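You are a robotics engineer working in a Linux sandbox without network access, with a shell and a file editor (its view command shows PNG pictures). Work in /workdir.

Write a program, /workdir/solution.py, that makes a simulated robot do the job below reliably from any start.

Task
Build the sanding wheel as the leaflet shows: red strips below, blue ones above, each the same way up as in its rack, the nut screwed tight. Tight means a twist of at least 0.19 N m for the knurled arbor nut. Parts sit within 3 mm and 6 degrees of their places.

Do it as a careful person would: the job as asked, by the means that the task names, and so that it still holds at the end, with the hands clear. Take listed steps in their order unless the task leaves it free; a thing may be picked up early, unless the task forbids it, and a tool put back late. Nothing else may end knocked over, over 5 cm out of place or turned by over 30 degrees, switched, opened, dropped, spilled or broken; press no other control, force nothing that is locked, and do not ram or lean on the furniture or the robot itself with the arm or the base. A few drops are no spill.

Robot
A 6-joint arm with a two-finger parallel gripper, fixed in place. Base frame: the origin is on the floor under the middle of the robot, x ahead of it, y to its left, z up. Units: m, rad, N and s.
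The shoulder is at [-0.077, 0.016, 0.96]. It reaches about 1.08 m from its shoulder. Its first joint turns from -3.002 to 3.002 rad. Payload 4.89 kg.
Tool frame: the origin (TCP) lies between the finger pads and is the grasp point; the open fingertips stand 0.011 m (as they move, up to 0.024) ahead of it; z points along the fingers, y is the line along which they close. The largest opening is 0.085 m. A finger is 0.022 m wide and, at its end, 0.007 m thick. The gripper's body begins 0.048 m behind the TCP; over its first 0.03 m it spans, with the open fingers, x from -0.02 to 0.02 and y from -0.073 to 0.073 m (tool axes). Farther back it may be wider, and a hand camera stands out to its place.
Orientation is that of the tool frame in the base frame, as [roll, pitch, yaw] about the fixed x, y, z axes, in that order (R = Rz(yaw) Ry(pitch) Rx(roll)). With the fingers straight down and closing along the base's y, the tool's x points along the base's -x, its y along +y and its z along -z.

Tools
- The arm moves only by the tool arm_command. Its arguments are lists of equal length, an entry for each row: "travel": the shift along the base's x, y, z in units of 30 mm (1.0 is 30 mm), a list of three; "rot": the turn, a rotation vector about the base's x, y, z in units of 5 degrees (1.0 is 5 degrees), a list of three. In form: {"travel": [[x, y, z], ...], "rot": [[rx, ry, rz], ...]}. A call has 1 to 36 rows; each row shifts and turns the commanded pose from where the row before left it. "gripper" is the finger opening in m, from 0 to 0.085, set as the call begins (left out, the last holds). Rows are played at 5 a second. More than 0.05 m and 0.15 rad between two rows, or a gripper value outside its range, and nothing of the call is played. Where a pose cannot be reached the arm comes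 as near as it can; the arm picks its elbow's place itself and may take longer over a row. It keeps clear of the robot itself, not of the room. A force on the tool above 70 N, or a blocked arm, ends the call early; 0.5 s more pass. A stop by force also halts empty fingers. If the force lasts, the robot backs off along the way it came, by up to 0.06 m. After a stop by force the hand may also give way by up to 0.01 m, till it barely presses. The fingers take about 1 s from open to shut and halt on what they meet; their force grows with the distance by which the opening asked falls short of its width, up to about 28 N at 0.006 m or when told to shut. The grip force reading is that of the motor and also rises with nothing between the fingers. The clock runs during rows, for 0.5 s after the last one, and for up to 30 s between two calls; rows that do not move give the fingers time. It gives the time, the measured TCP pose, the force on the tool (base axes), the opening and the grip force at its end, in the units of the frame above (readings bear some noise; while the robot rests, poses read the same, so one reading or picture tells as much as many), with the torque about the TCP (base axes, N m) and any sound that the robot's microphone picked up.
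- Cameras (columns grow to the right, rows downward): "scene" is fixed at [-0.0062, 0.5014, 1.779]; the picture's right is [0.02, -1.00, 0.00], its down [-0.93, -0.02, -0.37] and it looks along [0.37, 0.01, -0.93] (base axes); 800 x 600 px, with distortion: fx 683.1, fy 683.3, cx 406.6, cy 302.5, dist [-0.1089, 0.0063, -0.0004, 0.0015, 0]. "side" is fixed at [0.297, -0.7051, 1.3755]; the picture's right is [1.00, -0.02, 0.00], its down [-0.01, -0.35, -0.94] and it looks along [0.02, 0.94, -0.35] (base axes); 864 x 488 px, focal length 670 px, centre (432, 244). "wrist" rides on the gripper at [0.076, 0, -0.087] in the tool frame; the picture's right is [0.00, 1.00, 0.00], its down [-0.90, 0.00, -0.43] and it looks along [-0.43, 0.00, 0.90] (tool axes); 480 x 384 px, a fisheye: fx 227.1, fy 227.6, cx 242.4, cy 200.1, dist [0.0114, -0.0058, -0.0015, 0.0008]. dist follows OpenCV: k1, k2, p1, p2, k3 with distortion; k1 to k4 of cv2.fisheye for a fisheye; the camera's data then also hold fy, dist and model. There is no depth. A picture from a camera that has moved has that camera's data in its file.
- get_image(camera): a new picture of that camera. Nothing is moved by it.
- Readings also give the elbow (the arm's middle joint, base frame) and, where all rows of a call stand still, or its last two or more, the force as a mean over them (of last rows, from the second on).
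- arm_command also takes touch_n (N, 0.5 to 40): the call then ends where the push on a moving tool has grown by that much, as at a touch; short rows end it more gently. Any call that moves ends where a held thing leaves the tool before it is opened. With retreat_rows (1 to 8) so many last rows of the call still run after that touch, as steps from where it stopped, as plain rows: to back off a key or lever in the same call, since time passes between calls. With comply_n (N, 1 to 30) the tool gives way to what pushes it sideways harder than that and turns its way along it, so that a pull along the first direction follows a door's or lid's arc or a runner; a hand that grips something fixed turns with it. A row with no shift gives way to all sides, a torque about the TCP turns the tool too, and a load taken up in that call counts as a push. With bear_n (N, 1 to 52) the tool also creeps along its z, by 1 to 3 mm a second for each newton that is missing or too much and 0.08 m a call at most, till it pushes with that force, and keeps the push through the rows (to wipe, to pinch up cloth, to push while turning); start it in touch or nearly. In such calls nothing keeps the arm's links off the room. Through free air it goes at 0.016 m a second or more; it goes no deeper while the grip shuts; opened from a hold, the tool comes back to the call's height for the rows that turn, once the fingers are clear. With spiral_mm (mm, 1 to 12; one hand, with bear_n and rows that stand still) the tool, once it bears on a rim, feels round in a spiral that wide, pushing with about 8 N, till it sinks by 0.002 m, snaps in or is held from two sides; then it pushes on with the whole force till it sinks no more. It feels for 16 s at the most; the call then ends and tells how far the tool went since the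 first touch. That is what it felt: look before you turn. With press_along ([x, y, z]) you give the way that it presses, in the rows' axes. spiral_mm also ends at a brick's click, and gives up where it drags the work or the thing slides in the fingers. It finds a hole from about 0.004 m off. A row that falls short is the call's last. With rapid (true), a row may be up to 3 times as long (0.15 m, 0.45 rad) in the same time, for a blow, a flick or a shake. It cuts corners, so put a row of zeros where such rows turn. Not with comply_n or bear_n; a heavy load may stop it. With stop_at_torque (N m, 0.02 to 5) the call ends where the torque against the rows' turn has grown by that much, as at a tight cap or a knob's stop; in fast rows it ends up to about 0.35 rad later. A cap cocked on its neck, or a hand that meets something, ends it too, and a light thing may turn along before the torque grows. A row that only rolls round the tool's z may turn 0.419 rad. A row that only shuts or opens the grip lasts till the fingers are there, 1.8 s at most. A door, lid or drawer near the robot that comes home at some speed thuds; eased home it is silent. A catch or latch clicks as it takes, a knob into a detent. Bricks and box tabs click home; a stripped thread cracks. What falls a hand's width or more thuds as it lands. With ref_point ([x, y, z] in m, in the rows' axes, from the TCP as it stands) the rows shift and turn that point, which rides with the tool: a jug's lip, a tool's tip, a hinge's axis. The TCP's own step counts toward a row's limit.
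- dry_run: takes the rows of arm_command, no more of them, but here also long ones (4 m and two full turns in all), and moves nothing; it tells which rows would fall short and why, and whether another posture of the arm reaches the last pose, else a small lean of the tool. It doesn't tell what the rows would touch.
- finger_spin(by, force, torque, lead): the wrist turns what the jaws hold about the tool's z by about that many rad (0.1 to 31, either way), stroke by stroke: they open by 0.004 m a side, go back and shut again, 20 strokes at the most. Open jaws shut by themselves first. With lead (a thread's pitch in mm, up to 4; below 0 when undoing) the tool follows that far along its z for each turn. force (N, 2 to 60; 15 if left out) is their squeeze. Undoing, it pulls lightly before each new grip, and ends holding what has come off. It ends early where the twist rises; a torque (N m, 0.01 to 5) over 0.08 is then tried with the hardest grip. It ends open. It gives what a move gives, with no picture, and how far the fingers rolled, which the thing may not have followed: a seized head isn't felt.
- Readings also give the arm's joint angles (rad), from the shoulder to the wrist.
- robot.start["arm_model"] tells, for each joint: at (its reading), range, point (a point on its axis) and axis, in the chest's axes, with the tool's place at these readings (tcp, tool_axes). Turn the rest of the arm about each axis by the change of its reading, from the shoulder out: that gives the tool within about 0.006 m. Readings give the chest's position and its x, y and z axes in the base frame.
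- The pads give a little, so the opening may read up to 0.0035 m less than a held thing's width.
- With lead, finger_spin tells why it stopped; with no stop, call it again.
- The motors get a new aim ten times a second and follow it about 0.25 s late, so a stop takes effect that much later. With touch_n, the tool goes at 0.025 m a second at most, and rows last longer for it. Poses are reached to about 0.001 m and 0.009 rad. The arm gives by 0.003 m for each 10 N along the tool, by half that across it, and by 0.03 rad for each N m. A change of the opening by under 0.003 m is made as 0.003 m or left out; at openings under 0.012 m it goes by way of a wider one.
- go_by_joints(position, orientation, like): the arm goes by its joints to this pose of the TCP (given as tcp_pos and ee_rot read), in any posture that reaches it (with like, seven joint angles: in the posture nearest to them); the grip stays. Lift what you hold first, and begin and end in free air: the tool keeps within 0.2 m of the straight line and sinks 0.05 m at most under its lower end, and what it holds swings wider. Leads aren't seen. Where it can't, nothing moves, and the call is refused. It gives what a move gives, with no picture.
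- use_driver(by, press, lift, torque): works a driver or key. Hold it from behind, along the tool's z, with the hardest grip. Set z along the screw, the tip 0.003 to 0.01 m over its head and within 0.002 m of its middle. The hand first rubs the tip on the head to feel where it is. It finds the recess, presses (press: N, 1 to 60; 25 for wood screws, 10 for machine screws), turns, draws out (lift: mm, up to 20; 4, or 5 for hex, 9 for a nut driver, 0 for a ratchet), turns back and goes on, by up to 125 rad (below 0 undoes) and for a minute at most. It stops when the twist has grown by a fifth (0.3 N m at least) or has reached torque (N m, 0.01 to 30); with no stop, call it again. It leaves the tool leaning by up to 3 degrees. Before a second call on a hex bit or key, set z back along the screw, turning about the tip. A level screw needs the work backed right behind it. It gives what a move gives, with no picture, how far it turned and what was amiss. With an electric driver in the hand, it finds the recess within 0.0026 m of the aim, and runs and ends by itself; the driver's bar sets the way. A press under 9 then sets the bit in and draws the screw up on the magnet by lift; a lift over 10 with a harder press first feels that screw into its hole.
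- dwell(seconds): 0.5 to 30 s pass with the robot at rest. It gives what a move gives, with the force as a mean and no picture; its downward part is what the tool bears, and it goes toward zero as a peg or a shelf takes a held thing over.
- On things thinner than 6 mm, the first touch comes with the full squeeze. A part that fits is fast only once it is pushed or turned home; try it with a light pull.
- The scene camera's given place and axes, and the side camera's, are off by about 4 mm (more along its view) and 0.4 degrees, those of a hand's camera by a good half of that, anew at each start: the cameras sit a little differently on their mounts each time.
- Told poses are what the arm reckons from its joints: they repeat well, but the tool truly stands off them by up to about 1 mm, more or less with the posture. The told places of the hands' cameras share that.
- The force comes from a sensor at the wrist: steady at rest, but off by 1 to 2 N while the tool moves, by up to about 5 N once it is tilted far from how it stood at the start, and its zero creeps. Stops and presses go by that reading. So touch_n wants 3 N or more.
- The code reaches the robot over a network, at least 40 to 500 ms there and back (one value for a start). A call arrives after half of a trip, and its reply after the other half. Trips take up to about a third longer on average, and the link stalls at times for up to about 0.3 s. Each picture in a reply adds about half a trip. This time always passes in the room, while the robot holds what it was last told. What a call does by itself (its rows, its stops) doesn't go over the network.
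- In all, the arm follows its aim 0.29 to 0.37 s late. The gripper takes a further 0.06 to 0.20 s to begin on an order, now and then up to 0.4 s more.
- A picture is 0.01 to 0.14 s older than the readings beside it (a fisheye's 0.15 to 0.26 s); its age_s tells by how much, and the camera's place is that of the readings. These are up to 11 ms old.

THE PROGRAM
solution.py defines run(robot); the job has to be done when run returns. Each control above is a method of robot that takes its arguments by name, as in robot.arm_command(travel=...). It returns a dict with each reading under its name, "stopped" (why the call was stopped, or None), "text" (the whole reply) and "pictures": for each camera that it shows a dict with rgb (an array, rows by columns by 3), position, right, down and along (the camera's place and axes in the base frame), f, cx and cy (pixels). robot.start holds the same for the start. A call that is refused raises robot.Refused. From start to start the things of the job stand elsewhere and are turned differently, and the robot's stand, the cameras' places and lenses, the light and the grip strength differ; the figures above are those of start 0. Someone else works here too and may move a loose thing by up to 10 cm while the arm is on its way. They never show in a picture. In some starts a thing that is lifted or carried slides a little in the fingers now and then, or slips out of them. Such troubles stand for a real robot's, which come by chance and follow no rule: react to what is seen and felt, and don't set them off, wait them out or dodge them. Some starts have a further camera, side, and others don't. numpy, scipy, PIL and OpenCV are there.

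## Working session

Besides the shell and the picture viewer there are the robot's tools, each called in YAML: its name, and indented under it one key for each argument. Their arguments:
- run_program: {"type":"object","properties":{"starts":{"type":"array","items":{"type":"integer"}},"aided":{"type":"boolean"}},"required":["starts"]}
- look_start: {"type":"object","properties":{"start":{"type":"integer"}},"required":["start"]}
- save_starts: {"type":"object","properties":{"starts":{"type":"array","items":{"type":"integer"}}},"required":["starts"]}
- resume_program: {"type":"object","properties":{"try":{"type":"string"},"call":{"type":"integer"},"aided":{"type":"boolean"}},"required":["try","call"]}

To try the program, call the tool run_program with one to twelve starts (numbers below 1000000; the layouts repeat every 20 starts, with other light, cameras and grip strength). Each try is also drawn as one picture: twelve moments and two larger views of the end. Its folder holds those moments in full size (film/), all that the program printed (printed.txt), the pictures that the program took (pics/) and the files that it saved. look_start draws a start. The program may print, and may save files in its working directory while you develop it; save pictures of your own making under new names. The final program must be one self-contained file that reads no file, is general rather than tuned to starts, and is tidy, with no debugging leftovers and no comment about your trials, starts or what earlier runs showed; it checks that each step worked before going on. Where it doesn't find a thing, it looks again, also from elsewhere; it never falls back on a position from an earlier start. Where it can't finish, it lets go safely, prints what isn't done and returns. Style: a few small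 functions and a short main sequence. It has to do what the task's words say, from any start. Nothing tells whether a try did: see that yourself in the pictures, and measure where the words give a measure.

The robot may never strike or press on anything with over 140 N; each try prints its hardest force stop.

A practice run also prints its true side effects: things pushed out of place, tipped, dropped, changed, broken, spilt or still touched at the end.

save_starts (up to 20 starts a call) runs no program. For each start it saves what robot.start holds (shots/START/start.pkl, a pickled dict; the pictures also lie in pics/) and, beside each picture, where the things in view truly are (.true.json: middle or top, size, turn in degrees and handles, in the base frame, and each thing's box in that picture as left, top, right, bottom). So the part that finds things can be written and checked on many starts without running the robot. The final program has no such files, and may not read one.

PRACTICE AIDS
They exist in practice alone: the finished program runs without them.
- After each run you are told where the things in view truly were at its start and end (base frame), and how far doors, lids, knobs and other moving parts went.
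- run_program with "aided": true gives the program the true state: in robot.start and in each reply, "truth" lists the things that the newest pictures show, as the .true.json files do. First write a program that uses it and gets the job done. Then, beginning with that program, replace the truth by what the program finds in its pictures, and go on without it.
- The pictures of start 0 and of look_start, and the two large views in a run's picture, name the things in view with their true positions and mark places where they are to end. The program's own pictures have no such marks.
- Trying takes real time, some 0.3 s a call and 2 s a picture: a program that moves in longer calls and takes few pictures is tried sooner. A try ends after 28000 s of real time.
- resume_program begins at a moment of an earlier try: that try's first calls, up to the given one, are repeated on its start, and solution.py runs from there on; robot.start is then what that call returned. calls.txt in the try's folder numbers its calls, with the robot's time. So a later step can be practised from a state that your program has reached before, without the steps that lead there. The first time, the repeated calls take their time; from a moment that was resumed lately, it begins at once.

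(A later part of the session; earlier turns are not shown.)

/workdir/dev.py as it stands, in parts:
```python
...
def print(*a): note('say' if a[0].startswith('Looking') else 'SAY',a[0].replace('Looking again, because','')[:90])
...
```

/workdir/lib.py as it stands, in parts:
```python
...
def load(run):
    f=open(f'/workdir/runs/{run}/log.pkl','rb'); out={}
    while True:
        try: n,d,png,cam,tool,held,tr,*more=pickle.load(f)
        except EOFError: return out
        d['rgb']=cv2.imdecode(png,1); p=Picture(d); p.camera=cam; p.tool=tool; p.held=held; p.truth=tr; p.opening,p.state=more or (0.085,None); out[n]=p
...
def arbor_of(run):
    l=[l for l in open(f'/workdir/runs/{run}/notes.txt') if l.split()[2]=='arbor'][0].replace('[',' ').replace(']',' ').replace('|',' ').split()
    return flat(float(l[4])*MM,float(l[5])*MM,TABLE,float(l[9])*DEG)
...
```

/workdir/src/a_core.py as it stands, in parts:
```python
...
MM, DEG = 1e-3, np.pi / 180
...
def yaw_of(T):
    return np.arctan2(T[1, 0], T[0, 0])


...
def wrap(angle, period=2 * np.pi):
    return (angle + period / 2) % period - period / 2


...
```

```bash
cd /workdir && for r in runs/036_*; do echo $r; grep " say " $r/notes.txt; done; cat > t77.py <<'E'
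exec(open('/workdir/lib.py').read())
import sys
run=sys.argv[1]; L=load(run); A=arbor_of(run); last=None
for n,p in L.items():
    s=[(round(wrap(t['yaw']*DEG-yaw_of(A))/DEG),t.get('tilt')) for t in p.truth or [] if sys.argv[2] in t['name'] and t['centre'][2]>0.82 and np.hypot(*(t['centre'][:2]-A[:2,3]))<0.05]
    h=[round(wrap(t['yaw']*DEG-yaw_of(A),np.pi/3)/DEG) for t in p.truth or [] if 'hub' in t['name'] and t['centre'][2]>0.82]
    if (s,h)!=last: print(n,s,h)
    last=(s,h)
E
python3 t77.py 036_start130 short | tail -32; sed -n '/STEP 10/,$p' runs/036_start130/notes.txt | cut -c1-150 | grep -v "take\|refit"
```

```text
runs/036_start120
  337 p38 say  the red part is not in the fingers.
  450 p52 say  the fingers did not shut on the red part.
runs/036_start121
runs/036_start128
  569 p67 say  the blue part is not in the fingers.
  929 p115 say  the disc part is not in the fingers.
 1016 p130 say  the nut part is not in the fingers.
runs/036_start129
runs/036_start130
runs/036_start131
1 [] []
18 [] [1]
23 [] [3]
25 [] [2]
26 [] [-1]
30 [] [2]
32 [] [0]
37 [] [-2]
42 [] [-1]
48 [] [-2]
61 [] [-1, -2]
62 [] [0, -2]
66 [(-180, 1)] [-3, -2]
67 [(-177, 1)] [-2, -2]
68 [(-175, 1)] [0, -2]
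73 [(-120, 1), (-177, 1)] [0, -2]
78 [(-119, 1), (-178, 1), (-60, 1)] [1, -2]
79 [(-119, 1), (-178, 1), (-59, 1)] [1, -2]
83 [(-120, 2), (-180, 1), (-60, 2), (2, 1)] [0, -2]
88 [(-120, 2), (-180, 2), (-59, 1), (1, 1), (121, 1)] [0, -2]
89 [(-120, 2), (-180, 2), (-59, 1), (1, 2), (121, 2)] [0, -2]
93 [(-120, 2), (-180, 2), (-60, 2), (0, 1), (120, 2)] [0, -2]
98 [(-118, 2), (-173, 0), (-59, 2), (1, 2), (121, 2)] [1, -2]
  480 p62 STEP 10 blue
  491 p64 held blue 0.864 [-0.2 -0.1 -0.1 | -0.0 0.0 -0.0]
  507 p65 held blue 0.773 [-0.0 -0.1 -7.9 | -0.0 0.0 -0.0]
  507 p65 hub 0.804 [0.5 -0.0 0.0 | 0.0 0.0 0.3]
  508 p65 aim [0.7 -0.0 39.1 | 0.0 -0.1 0.2]
  512 p65   reply stopped in row 4: the force on the tool changed by as much as was asked; the commanded pos [] F [0.8, -0.3, 1.1] w 0.008
  512 p65 lower blue [0.6 -0.1 27.0 | 0.0 -0.1 0.2]
  519 p65   reply stopped in row 2: it sank and bears again, or is held from two sides; the commanded pose i ['the tool went since the first touch:[-0
  519 p65 spiral [2.6 -0.6 -8.9 | 0.4 0.0 0.2]
  521 p66 hub 0.672 [0.4 -0.3 0.0 | 0.0 0.0 -2.9]
  522 p67 hub 0.729 [0.4 0.0 0.0 | 0.0 0.0 -2.2]
  524 p68 hub 0.750 [0.2 -0.2 0.0 | 0.0 0.0 -0.4]
  529 p69 in slot 0.757 [-0.6 -0.7 -0.0 | 0.0 0.0 4.7]
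  529 p69 STEP 11 blue
  542 p71 held blue 0.977 [-0.5 -0.1 -0.2 | 0.0 0.0 -0.0]
  556 p72 held blue 0.977 [0.2 -0.0 -0.4 | -0.0 0.0 -0.0]
  556 p72 hub 0.824 [0.5 0.2 0.0 | 0.0 0.0 0.5]
  558 p72 aim [2.2 -0.4 39.4 | -0.1 -0.1 -0.1]
  560 p72   reply stopped in row 7: the force on the tool changed by as much as was asked; the commanded pos [] F [-0.3, 0.3, 1.0] w 0.008
  567 p72   reply stopped in row 2: it sank and bears again, or is held from two sides; the commanded pose i ['the tool went since the first touch:[-0
  567 p72 spiral [3.1 -0.4 -0.6 | -0.2 0.2 0.0]
  568 p73 hub 0.676 [0.0 -0.2 0.0 | 0.0 0.0 0.1]
  573 p74 in slot 0.775 [0.2 1.4 -0.8 | 0.0 0.0 -2.5]
  573 p74 STEP 12 blue
  588 p76 held blue 0.864 [0.7 -0.2 0.3 | 0.0 0.0 0.0]
  600 p77 held blue 0.932 [-0.1 0.0 0.6 | 0.0 0.0 -0.0]
  600 p77 hub 0.863 [0.1 -0.1 0.0 | 0.0 0.0 0.1]
  601 p77 aim [2.4 -0.0 38.6 | -0.2 0.0 0.1]
  606 p77 lower blue [2.0 -0.2 -1.0 | -0.1 0.1 0.1]
  608 p78 hub 0.765 [0.3 0.3 0.0 | 0.0 0.0 0.9]
  613 p79 in slot 0.771 [-0.5 1.6 0.9 | 0.0 0.0 -0.4]
  613 p79 STEP 13 blue
  627 p81 held blue 0.864 [0.1 -0.1 -0.2 | 0.0 0.0 -0.0]
  638 p82 held blue 1.000 [0.1 -0.0 -0.1 | -0.0 0.0 0.0]
  638 p82 hub 0.892 [0.1 0.4 0.0 | 0.0 0.0 1.1]
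  639 p82 aim [2.8 -0.1 39.3 | 0.0 0.1 0.1]
  641 p82   reply stopped in row 7: the force on the tool changed by as much as was asked; the commanded pos [] F [0.0, 0.6, 1.0] w 0.008
  654 p82   reply stopped in row 2: it sank and bears again, or is held from two sides; the commanded pose i ['the tool went since the first touch:[-0
  654 p82 spiral [-0.3 -2.3 -0.9 | 0.1 -0.5 1.0]
  656 p83 hub 0.709 [-0.3 -0.2 0.0 | 0.0 0.0 0.1]
  660 p84 in slot 0.772 [-0.5 1.3 1.3 | 0.0 0.0 -2.6]
  660 p84 STEP 14 blue
  672 p86 held blue 0.773 [0.6 0.0 -0.3 | 0.0 0.0 0.0]
  689 p87 held blue 0.955 [0.2 -0.1 -0.2 | 0.0 0.0 0.0]
  689 p87 hub 0.738 [-0.0 -1.1 0.0 | 0.0 0.0 0.3]
  690 p87 aim [1.6 -1.2 38.6 | -0.1 0.1 -0.0]
  693 p87   reply stopped in row 8: the force on the tool changed by as much as was asked; the commanded pos [] F [-1.0, 0.1, 0.5] w 0.008
  713 p87   reply  ['the tool went since the first touch:[-0.0019, 0.0011, -0.0003]'] F [-0.7, -7.3, 7.2] w 0.008
  713 p87 spiral [2.8 1.4 -0.7 | -0.4 0.9 -0.1]
  714 p88 hub 0.716 [-0.3 -0.1 0.0 | 0.0 0.0 0.8]
  720 p89 in slot 0.779 [-0.3 1.5 1.0 | 0.0 0.0 -1.3]
  720 p89 STEP 15 blue
  731 p91 held blue 0.909 [-0.2 0.0 -0.2 | -0.0 0.0 -0.0]
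  740 p92 held blue 0.955 [0.2 -0.1 -0.4 | 0.0 0.0 -0.0]
  740 p92 hub 0.821 [-0.6 0.3 0.0 | 0.0 0.0 0.8]
  742 p92 aim [2.7 -0.5 38.2 | 0.1 0.1 0.1]
  744 p92   reply stopped in row 7: the force on the tool changed by as much as was asked; the commanded pos [] F [-0.5, -0.7, 0.3] w 0.008
  751 p92   reply stopped in row 2: it sank and bears again, or is held from two sides; the commanded pose i ['the tool went since the first touch:[-0
  751 p92 spiral [-0.2 -0.6 -1.0 | 0.1 0.2 0.1]
  753 p93 hub 0.672 [-0.5 -0.7 0.0 | 0.0 0.0 0.4]
  758 p94 in slot 0.789 [-0.7 1.4 2.0 | 0.0 0.0 -2.5]
  758 p94 STEP 16 disc
  770 p96 held disc 0.878 [0.2 0.2 -1.0 | 0.0 0.0 0.0]
  772 p96 rooms [4, 4, 4, 4, 4, 4, 4, 4, 4, 4, 4, 4, 4, 4, 4, 4, 3, 3, 3, 3, 3, 3, -1000, -1000]
  777 p97 held disc 0.967 [-0.0 0.1 -1.3 | -0.0 0.0 -0.0]
  781 p97 lower disc [-0.2 -0.7 -1.8 | 0.1 0.1 -0.1]
  785 p98 on arbor disc 1.190 0.948 [0.1 0.4 -1.0 | 0.0 0.0 0.0]
  785 p98 STEP 17 nut
  796 p100 held nut 0.857 [0.0 -0.2 -0.2 | 0.0 0.0 0.0]
  798 p100 rooms [3, 3, 3, 3, 3, 3, 3, 3, 3, 3, 3, 3, 2, 2, 2, 2, 2, 2, 2, 2, 2, 2, 2, -1000]
  803 p101 held nut 0.878 [0.0 0.1 -0.4 | 0.0 0.0 0.0]
  807 p101   reply stopped in row 9: the force on the tool changed by as much as was asked; the commanded pos [] F [-1.9, -0.4, 1.1] w 0.035
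  807 p101 lower nut [-0.4 0.3 9.1 | 0.0 -0.2 -0.1]
  810 p102 on arbor nut 1.069 0.944 [0.1 0.2 8.4 | 0.0 0.0 0.0]
  813 p103 on arbor nut 1.065 0.927 [0.0 0.3 8.4 | 0.0 0.0 0.0]
  816 p103 spin None 18.326 [-1.0 -0.9 11.3 | -179.9 0.1 111.8]
  888 p104 on arbor nut 1.132 0.958 [-0.2 -0.1 4.6 | 0.0 0.0 0.0]
  891 p104 spin None 15.708 [-0.8 -1.0 9.5 | 179.8 0.4 112.2]
  960 p105 on arbor nut 1.080 0.999 [-0.3 0.1 1.1 | 0.0 0.0 0.0]
  962 p105 spin the twist at the wrist rose to the torque asked for 3.473 [-1.1 -1.3 8.6 | 179.8 0.0 -107.8]
 1003 p106 on arbor nut 0.973 0.964 [-0.0 -0.1 0.2 | 0.0 0.0 0.0]
 1016 p109 still in -0.047
 1016 p109 still in 0.442
 1016 p109 still in 0.468
 1016 p109 still in 0.171
 1016 p109 still in 0.486
 1016 p109 still in 0.501
 1016 p109 still in 0.424
 1016 p109 still in 0.489
 1016 p109 still in 0.558
 1016 p109 still in 0.509
 1016 p109 still in 0.516
 1016 p109 still in 0.470
 1016 p109 SAY The wheel is built and the nut is tight.
```

```bash
cd /workdir && wc -l src/*.py && cat src/f_moves.py
```

```text
  336 src/a_core.py
  161 src/a_match.py
  105 src/b_arm.py
  138 src/c_find.py
  163 src/d_room.py
  168 src/e_bench.py
  397 src/f_moves.py
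 1468 total


# ---------------------------------------------------------------- looking round

FIRST_VIEWS = [(0, 0.05, 0.36), (-0.2, 0.05, 0.36), (0.2, 0.05, 0.36)]  # in the arbor's frame
MORE_VIEWS = [(0.27, 0.12, 0.36), (0.08, 0.14, 0.36), (-0.1, 0.14, 0.36), (-0.3, 0.12, 0.36),
              (-0.2, -0.06, 0.3), (0.12, -0.06, 0.3)]


def shape_of(arm, opening=0):
    """The points of the hand and of what it holds."""
    hand = hand_points(round(max(arm.width, opening), 3))
    return np.vstack([hand, points_of(arm.held)]) if arm.held else hand


def travel(arm, bench, target, **options):
    """Goes to the target on a clear way; tells whether there was one."""
    hand = shape_of(arm, options.get("gripper", 0))
    for first, rest in routes(arm.tool, target, hand, bench.solids(), apply(bench.arbor, (0, -0.05, 0))):
        if arm.reaches(first + rest):
            if not (arm.play(rows_along(first), rest=0) and arm.play(rows_along(rest), **options)):
                raise Trouble("the arm was stopped on its way")
            return True
    note("no way", inv(bench.arbor) @ target)  #dbg
    return False


def overview(frame, x=0.0, y=0.05, z=0.36):
    return frame @ downward((x, y, z), -np.pi / 2)


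def locate_arbor(arm):
    """Finds the arbor with the scene camera, or else with the wrist camera from several places."""
    scene = Picture(arm.robot.start["pictures"]["scene"])
    eye, sight = scene.camera[:3, 3], scene.camera[:3, 2]
    aim = eye + sight * (TABLE - eye[2]) / sight[2]
    frame = flat(*aim, np.arctan2(aim[1], aim[0]) - np.pi / 2)
    guess = find_arbor(scene, frame)
    frame = frame if guess is None else guess
    for x, y in ((0, 0.05), (0.15, 0), (-0.15, 0)):
        arm.play(rows_along(sweep(arm.tool, overview(frame, x, y))), gripper=0.085)
        arbor = find_arbor(arm.look(), frame)
        if arbor is not None:
            return arbor
    raise Trouble("the arbor was not found")


def measure_arbor(arm, arbor):
    """Views from all round give both the arbor's exact place and how the wrist camera sits on its mount."""
    pictures = []
    for heading, height in ((-90, 0.29), (30, 0.205), (-30, 0.205), (-90, 0.205), (-150, 0.205), (-210, 0.205)):
        if not arm.play(rows_along(sweep(arm.tool, arbor @ downward((0, 0, height), heading * DEG)))):
            raise Trouble("the arm could not go round the arbor")
        pictures.append(arm.look())
    arm.rise(0.1)
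    arbor, seen, arm.correction = fit(pictures, arbor_outline, arbor, (5, 5, 0, 0, 0, 3), (8, 5, 3, 2, 1.5, 1.5),
                                      (2, 2, 4, 0.3, 0.3, 0.3))
    note("arbor", seen, arbor, arm.correction)  #dbg
    if seen < 0.6:
        raise Trouble("the arbor could not be measured")
    return arbor


def look_from(arm, bench, spots):
    """Pictures from the spots; those that are out of reach are drawn toward the robot."""
    return [arm.look() for x, y, z in spots if any(
        travel(arm, bench, overview(bench.arbor, x, y - back, z), gripper=0.085) for back in (0, 0.04, 0.08, 0.14))]


def examine(arm, bench, kind, point):
    """Looks at a point from near by and from several sides, and lists the part if it lies there or sits on the wheel."""
    (x, y, z), spots = apply(inv(bench.arbor), point), []
    for dx, dy in ((-0.095, 0.05), (0, -0.03), (0.095, 0.05), (0, 0.1)):
        spots += [spot for spot in ((x + dx, y + dy, z + rise) for rise in (0.09, 0.13, 0.17, 0.21))
                  if rating(overview(bench.arbor, *spot), hand_points(0.085), bench.solids()) > 0.009][:1]
    pictures, place = look_from(arm, bench, spots), bench.places[bench.built]
    if not pictures:
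        return
    T = bench.find_fitted(pictures, place) if place.kind == kind and np.hypot(x, y) < 0.07 else None
    thing = how_it_lies([bench.view(p, kind) for p in pictures], kind, point) if T is None else Thing(kind, T)
    if T is not None and T[2, 3] < place.pose[2, 3] + SEATED[kind]:
        bench.built += 1
    elif thing and bench.over_support(np.vstack([points_of(thing), thing.middle])).min() < 0.012:
        bench.loose.append(thing)


def survey(arm, bench):
    """Looks the bench over from three places; for what is missing then, from more and from near by."""
    bench.pictures = []
    for spots in (FIRST_VIEWS, MORE_VIEWS):
        bench.pictures += look_from(arm, bench, spots)
        if bench.pictures and (bench.places or bench.read_layout()):
            bench.read_rings()
            bench.recount()
            if not any(map(bench.missing, HEIGHT)):
                return
    if not (bench.places and bench.pictures):
        raise Trouble("the racks or the leaflet were not found")
    for kind in filter(bench.missing, HEIGHT):
        for point in [*bench.clues(kind), bench.places[bench.built].middle]:
            if bench.missing(kind):
                examine(arm, bench, kind, point)


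# ---------------------------------------------------------------- taking and putting down

def take(arm, bench, thing, ways):
    """Grips a loose thing in one of the ways, by choice one that lets the arm rise; tells whether it was reached."""
    kind = thing.kind
    for choosy, grasp in itertools.product((True, False), ways[:48:3]):
        if choosy and not arm.reaches(sweep(arm.tool, at_height(grasp, STUD_TOP + 0.06))):
            continue
        if travel(arm, bench, raised(grasp, 0.04), gripper=span(kind, inv(grasp) @ thing.pose) + SLACK):
            break
    else:
        return False
    note("take", kind, inv(bench.arbor) @ thing.pose, inv(bench.arbor) @ grasp, rating(grasp, hand_round(kind, inv(grasp) @ thing.pose), bench.solids(thing)))  #dbg
    picture = arm.look()
    bench.loose.remove(thing)
    bench.doubt = thing.pose
    found = refit(bench.view(picture, kind), thing)
    if found is None:
        raise Trouble(f"the {kind} part is not where it was")
    grasp = (pose(found[:3, 3] - thing.pose[:3, 3]) if kind in RADIUS else found @ inv(thing.pose)) @ grasp
    arm.go(raised(grasp, 0.04))
    if not arm.go(grasp, step=0.005, touch_n=8):
        raise Trouble(f"the fingers met something beside the {kind} part")
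    arm.grip(0)
    arm.held = Thing(kind, inv(grasp) @ found)
    if abs(arm.width - span(kind, arm.held.pose) + 0.001) > 0.004:
        let_go(arm)
        raise Trouble(f"the fingers did not shut on the {kind} part")
    bench.doubt = None
    return True


def lift(arm, bench):
    """Lifts the held thing a little and, if it is under the wheel, draws it out."""
    arm.rise(0.02, step=0.01)
    thing, wheel = Thing(arm.held.kind, arm.carried), [solid_of(place) for place in bench.places[:bench.built]]
    way = unit(np.arctan2(*(thing.middle - bench.arbor[:3, 3])[1::-1]))
    if wheel and thing.middle[2] < COLLAR and gap(points_of(thing), wheel).min() < 0.005:
        out = next(d for d in itertools.count(0, 0.005) if gap(points_of(thing) + d * way, wheel).min() > 0.005)
        note("draw out", out)  #dbg
        arm.rise(np.clip(COLLAR - points_of(thing)[:, 2].max(), 0, 0.025), step=0.01)
        arm.move(np.r_[out * way, 0, 0, 0], step=0.01)


def see_grip(arm, picture, sliding):
    """Sees how the thing lies between the fingers: across them, or how far down it has slid since."""
    kind, T = arm.held.kind, picture.tool @ arm.held.pose
    spread = ((0.2, 0.2, 3) if sliding else (1.5, 1.5, 0.3)) + (0, 0, 4 * (kind == "hub"))
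    if sliding:
        T, seen = best_of([picture], OUTLINE[kind], [raised(T, -z * MM) for z in (0, 4, 8, 12)], spread)
    else:
        T, seen, _ = fit([picture], OUTLINE[kind], T, spread, (9, 4, 2.5, 1.5))
    if kind not in RADIUS:
        T, seen, _ = fit([picture], strip_outline(kind, "linear"), T, spread, (1.5, 1.5))
    note("held", kind, seen, inv(arm.held.pose) @ inv(picture.tool) @ T)  #dbg
    if seen > 0.4:
        arm.held.pose = inv(picture.tool) @ T


def by_room(arm, place, count, solids):
    """The place in each of count turns, with the room that the hand has there; the roomiest first."""
    middle, hand = (place @ middle_of(arm.held.kind))[:3, 3], hand_round(arm.held.kind, arm.held.pose)
    turned = [flat(*middle, 2 * np.pi * k / count) @ pose(-middle) @ place for k in range(count)]
    return sorted(((rating(T @ inv(arm.held.pose), hand, solids), T) for T in turned), key=lambda entry: -entry[0])


def lower(arm, target, force, step=0.005):
    """Lowers the held thing toward its target till it bears; tells how far above the target it ends."""
    arm.rise(target[2, 3] - arm.carried[2, 3] - 0.003, step=step, touch_n=force)
    note("lower", arm.held.kind, inv(target) @ arm.carried)  #dbg
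    return arm.carried[2, 3] - target[2, 3]


def let_go(arm, rise=0.03):
    arm.held = None
    arm.grip(min(arm.width + SLACK, 0.085))
    arm.rise(rise, step=0.015)


def put_aside(arm, bench):
    """Puts the held thing on a free spot of the table, as nearly upright as the hand allows."""
    kind, solids = arm.held.kind, bench.solids(built=len(bench.places))
    spots = list(itertools.islice(bench.spare_spots(arm.tool), 20))
    for rest, choosy, spot in itertools.product(ways_down(kind, arm.held.pose) or rests(kind)[:1], (True, False), spots):
        for T in [T for room, T in by_room(arm, spot @ rest, 24, solids)[:12:2] if room > 0]:
            place = settled(kind, T)
            if (not choosy or is_handy(place, solids)) and travel(arm, bench, raised(T, 0.02) @ inv(arm.held.pose)):
                note("put", kind, inv(bench.arbor) @ T, choosy)  #dbg
                height = lower(arm, T, 5, step=0.004)
                let_go(arm)
                if height > 0.008:
                    raise Trouble(f"the {kind} part did not come down as it should")
                return bench.loose.append(place)
    raise Trouble("there is no free spot on the table")


def move_aside(arm, bench, thing):
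    """Moves a thing to a free spot; tells whether it could be reached."""
    solids = bench.solids(thing)
    if not take(arm, bench, thing, thing.upright and grasps(thing, solids, PAD_PLACE) or rough_grasps(thing, solids)):
        return False
    lift(arm, bench)
    put_aside(arm, bench)
    return True


def fetch(arm, bench, kind):
    """Takes the part of this kind that is nearest to the arbor, having moved what has fallen or would be shut in."""
    unmoved = list(bench.loose)
    for _ in range(10):
        things = sorted(bench.loose, key=lambda thing: (not thing.upright, apart(thing.pose, bench.arbor)))
        wanted = next((thing for thing in things if thing.kind == kind), None)
        if wanted is None:
            raise Trouble(f"no {kind} part was found")
        wheel = bench.fixed + bench.beyond + [solid_of(place) for place in bench.places[:bench.built + 1]]
        shut_in = [thing for thing in things if thing is not wanted and apart(thing.pose, bench.arbor) < 0.16
                   and thing.upright and not grasps(thing, wheel, [0, TILT[thing.kind]])]
        if any(move_aside(arm, bench, thing) for thing in [t for t in things if not t.upright] + shut_in):
            continue
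        if wanted.upright and take(arm, bench, wanted, grasps(wanted, bench.solids(wanted), [TILT[kind]])):
            see_grip(arm, arm.look(), sliding=False)
            return lift(arm, bench)
        near = [thing for thing in things if thing in unmoved and apart(thing.pose, wanted.pose) < 0.11]
        if not any(move_aside(arm, bench, thing) for thing in sorted(near, key=lambda t: apart(t.pose, wanted.pose))):
            break
    bench.doubt = wanted.pose
    raise Trouble(f"the {kind} part cannot be reached")


# ---------------------------------------------------------------- building

def slide_on(arm, bench, place):
    """Puts a disc, a hub or the nut onto the arbor, feeling round for the way down if it bears too soon."""
    kind, hover = place.kind, STUD_TOP + 0.004 + HEIGHT[place.kind] - place.pose[2, 3]
    turns = by_room(arm, place.pose, 6 if kind == "hub" else 24, bench.solids())
    note("rooms", [round(1e3 * room) for room, _ in turns])  #dbg
    for target in [T for k, (room, T) in enumerate(turns) if k < 4 or room > 0]:
        if travel(arm, bench, raised(target, hover + 0.008) @ inv(arm.held.pose)):
            break
    else:
        raise Trouble(f"there is no way to the {kind} part's place")
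    see_grip(arm, arm.look(), sliding=True)
    arm.go(raised(target, hover) @ inv(arm.held.pose))
    if lower(arm, target, 8, step=0.003 if kind == "nut" else 0.005) > SEATED[kind]:
        arm.play([], bear_n=8, spiral_mm=2, press_along=[0, 0, -1])
        note("spiral", inv(target) @ arm.carried)  #dbg
    felt = arm.carried[2, 3] - target[2, 3]
    if felt > hover - 0.012:
        raise Trouble(f"the {kind} part did not go over the stud")
    let_go(arm)
    T = bench.find_fitted([arm.look()], place)
    if (felt if T is None else T[2, 3] - place.pose[2, 3]) > SEATED[kind]:
        raise Trouble(f"the {kind} part did not go down")


def see_hub(picture, hub):
    guesses = [hub.pose @ flat(0, 0, 0, yaw * DEG) for yaw in range(-4, 5, 2)]
    T, seen = best_of([picture], hub_outline, guesses, (1, 1, 0, 0, 0, 4))
    note("hub", seen, inv(hub.pose) @ T)  #dbg
    return T if seen > 0.35 else hub.pose


def carry_round(arm, bench, place):
    """Carries a strip low round the front of the wheel, where it cannot fall far or out of reach, to its slot's side."""
    first, last = bench.side_of(arm.tool), bench.side_of(place.pose)
    sides = range(last, first, np.sign(first - last) or 1)[::-1] or [last]
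    turns = sweep(arm.tool, place.pose @ inv(arm.held.pose))
    for count, side in enumerate(sides, 1):
        point = bench.arbor[:3, 3] + 0.12 * bench.sides[side] + (0, 0, 0.096)
        stop = at_point(turns[count * (len(turns) - 1) // len(sides)], point)
        if clearance(stop, shape_of(arm), bench.solids()) > 0.005:
            travel(arm, bench, stop)


def enter_slot(arm, bench, hub, place):
    """Lowers the strip into its slot, feeling round if it lands on the rim; tells whether it went right down."""
    hover, beside = HEIGHT["hub"] + 0.003, pose(0.045 * bench.sides[bench.side_of(place.pose)])
    if not travel(arm, bench, beside @ raised(place.pose, hover + 0.005) @ inv(arm.held.pose)):
        raise Trouble("there is no way to the slot")
    picture = arm.look()
    see_grip(arm, picture, sliding=True)
    target = see_hub(picture, hub) @ inv(hub.pose) @ place.pose
    arm.go(raised(target, hover) @ pose(arm.bias) @ inv(arm.held.pose))
    note("aim", inv(target) @ arm.carried)  #dbg
    if not arm.rise(-0.008, step=0.0015, touch_n=6) or lower(arm, target, 8) > SEATED[place.kind]:
        arm.play([], bear_n=7, spiral_mm=2.5)
        note("spiral", inv(target) @ arm.carried)  #dbg
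    x, y, z = (inv(target) @ arm.carried)[:3, 3]
    if z > SEATED[place.kind] or np.hypot(x, y) > 0.005:
        arm.rise(hover + 0.002 - z, step=0.005)
        return False
    arm.bias += 0.3 * ((x, y, 0) - arm.bias)
    arm.rise(0.001)
    return True


def insert(arm, bench, place):
    """Puts a strip into its slot and turns the hub by it to the middle of its play."""
    hub = next(thing for thing in bench.places[bench.built::-1] if thing.kind == "hub")
    carry_round(arm, bench, place)
    if not any(enter_slot(arm, bench, hub, place) for _ in range(2)):
        raise Trouble(f"a {place.kind} strip did not go into its slot")
    for _ in range(3):
        angle = yaw_of(inv(hub.pose) @ see_hub(arm.look(), hub))
        if abs(angle) < 1.8 * DEG:
            break
        arm.go(hub.pose @ flat(0, 0, 0, -0.8 * angle) @ inv(hub.pose) @ arm.tool)
    let_go(arm, 0.04)
    arm.move(np.r_[0.045 * place.pose[:3, 0], 0, 0, 0])
    if bench.find_fitted([arm.look()], place) is None:
        raise Trouble(f"a {place.kind} strip is not in its slot")


def tighten(arm, bench):
    """Spins the nut down till the twist rises; it then has to sit on the top disc."""
    place, tight = bench.places[-1], False
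    ways = grasps(place, bench.solids(place), [0])
    if not any(travel(arm, bench, raised(T, 0.035), gripper=2 * RADIUS["nut"] + SLACK) for T in ways[:12:3]):
        raise Trouble("there is no way to the nut")
    for _ in range(8):
        nut = bench.find_fitted([arm.look()], place)
        if nut is None:
            bench.built -= 1
            raise Trouble("the nut is not on the stud")
        if tight:
            break
        arm.go(grasp_pose(Thing("nut", at_height(place.pose, max(nut[2, 3], place.pose[2, 3]))), yaw_of(arm.tool), 0),
               step=0.005, touch_n=8)
        arm.reply = arm.robot.finger_spin(by=31, lead=PITCH, torque=TIGHT)
        note("spin", arm.reply["stopped"], arm.reply["fingers rolled"], inv(place.pose) @ arm.tool)  #dbg
        tight = "torque asked for" in str(arm.reply["stopped"])
        let_go(arm, 0.02)
    if not tight or nut[2, 3] > place.pose[2, 3] + 0.003:
        raise Trouble("the nut does not come tight on the top disc")


def free_hand(arm, bench):
    """Lifts the hand clear and puts what it holds on a free spot."""
    arm.rise(0.04 * (arm.tool[2, 3] < STUD_TOP + 0.05), step=0.01)
    if arm.held:
        put_aside(arm, bench)


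def build(arm, bench):
    """Fits the parts in their order; after a mishap it puts down what it holds and looks the bench over again."""
    mishaps = collections.Counter()
    while True:
        try:
            free_hand(arm, bench)
            survey(arm, bench)
            bench.doubt, bench.pictured = None, list(bench.loose)
            for place in bench.places[bench.built:]:
                note("STEP", bench.built, place.kind)  #dbg
                fetch(arm, bench, place.kind)
                (slide_on if place.kind in RADIUS else insert)(arm, bench, place)
                bench.built += 1
            return tighten(arm, bench)
        except (Trouble, arm.robot.Refused) as trouble:
            print(f"Looking again, because {trouble}.")
            mishaps[bench.built] += 1
            if mishaps[bench.built] > 7:
                raise


def inspect(arm, bench):
    bench.pictures = look_from(arm, bench, FIRST_VIEWS[::-1])
    if bench.pictures and any(bench.is_gone(place) for place in bench.places if place.kind not in RADIUS):
        raise Trouble("a strip has come out of the wheel")


def stand_clear(arm, bench):
    """Puts down what is still held, if need be right under the hand, and lifts the hand away."""
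    with contextlib.suppress(Trouble, arm.robot.Refused):
        free_hand(arm, bench)
    with contextlib.suppress(Trouble, arm.robot.Refused):
        if arm.held:
            lower(arm, at_height(arm.carried, TABLE), 5)
            let_go(arm)
        travel(arm, bench, overview(bench.arbor), gripper=0.085)


def run(robot):
    arm, bench = Arm(robot), None
    try:
        bench = Bench(measure_arbor(arm, locate_arbor(arm)))
        build(arm, bench)
        inspect(arm, bench)
        print("The wheel is built and the nut is tight.")
    except (Trouble, robot.Refused) as trouble:
        left = ", ".join(place.kind for place in bench.places[bench.built:]) if bench and bench.places else "all"
        print(f"The wheel is not finished, because {trouble}. Parts not yet put on: {left or 'none'}.")
    if bench:
        stand_clear(arm, bench)
```

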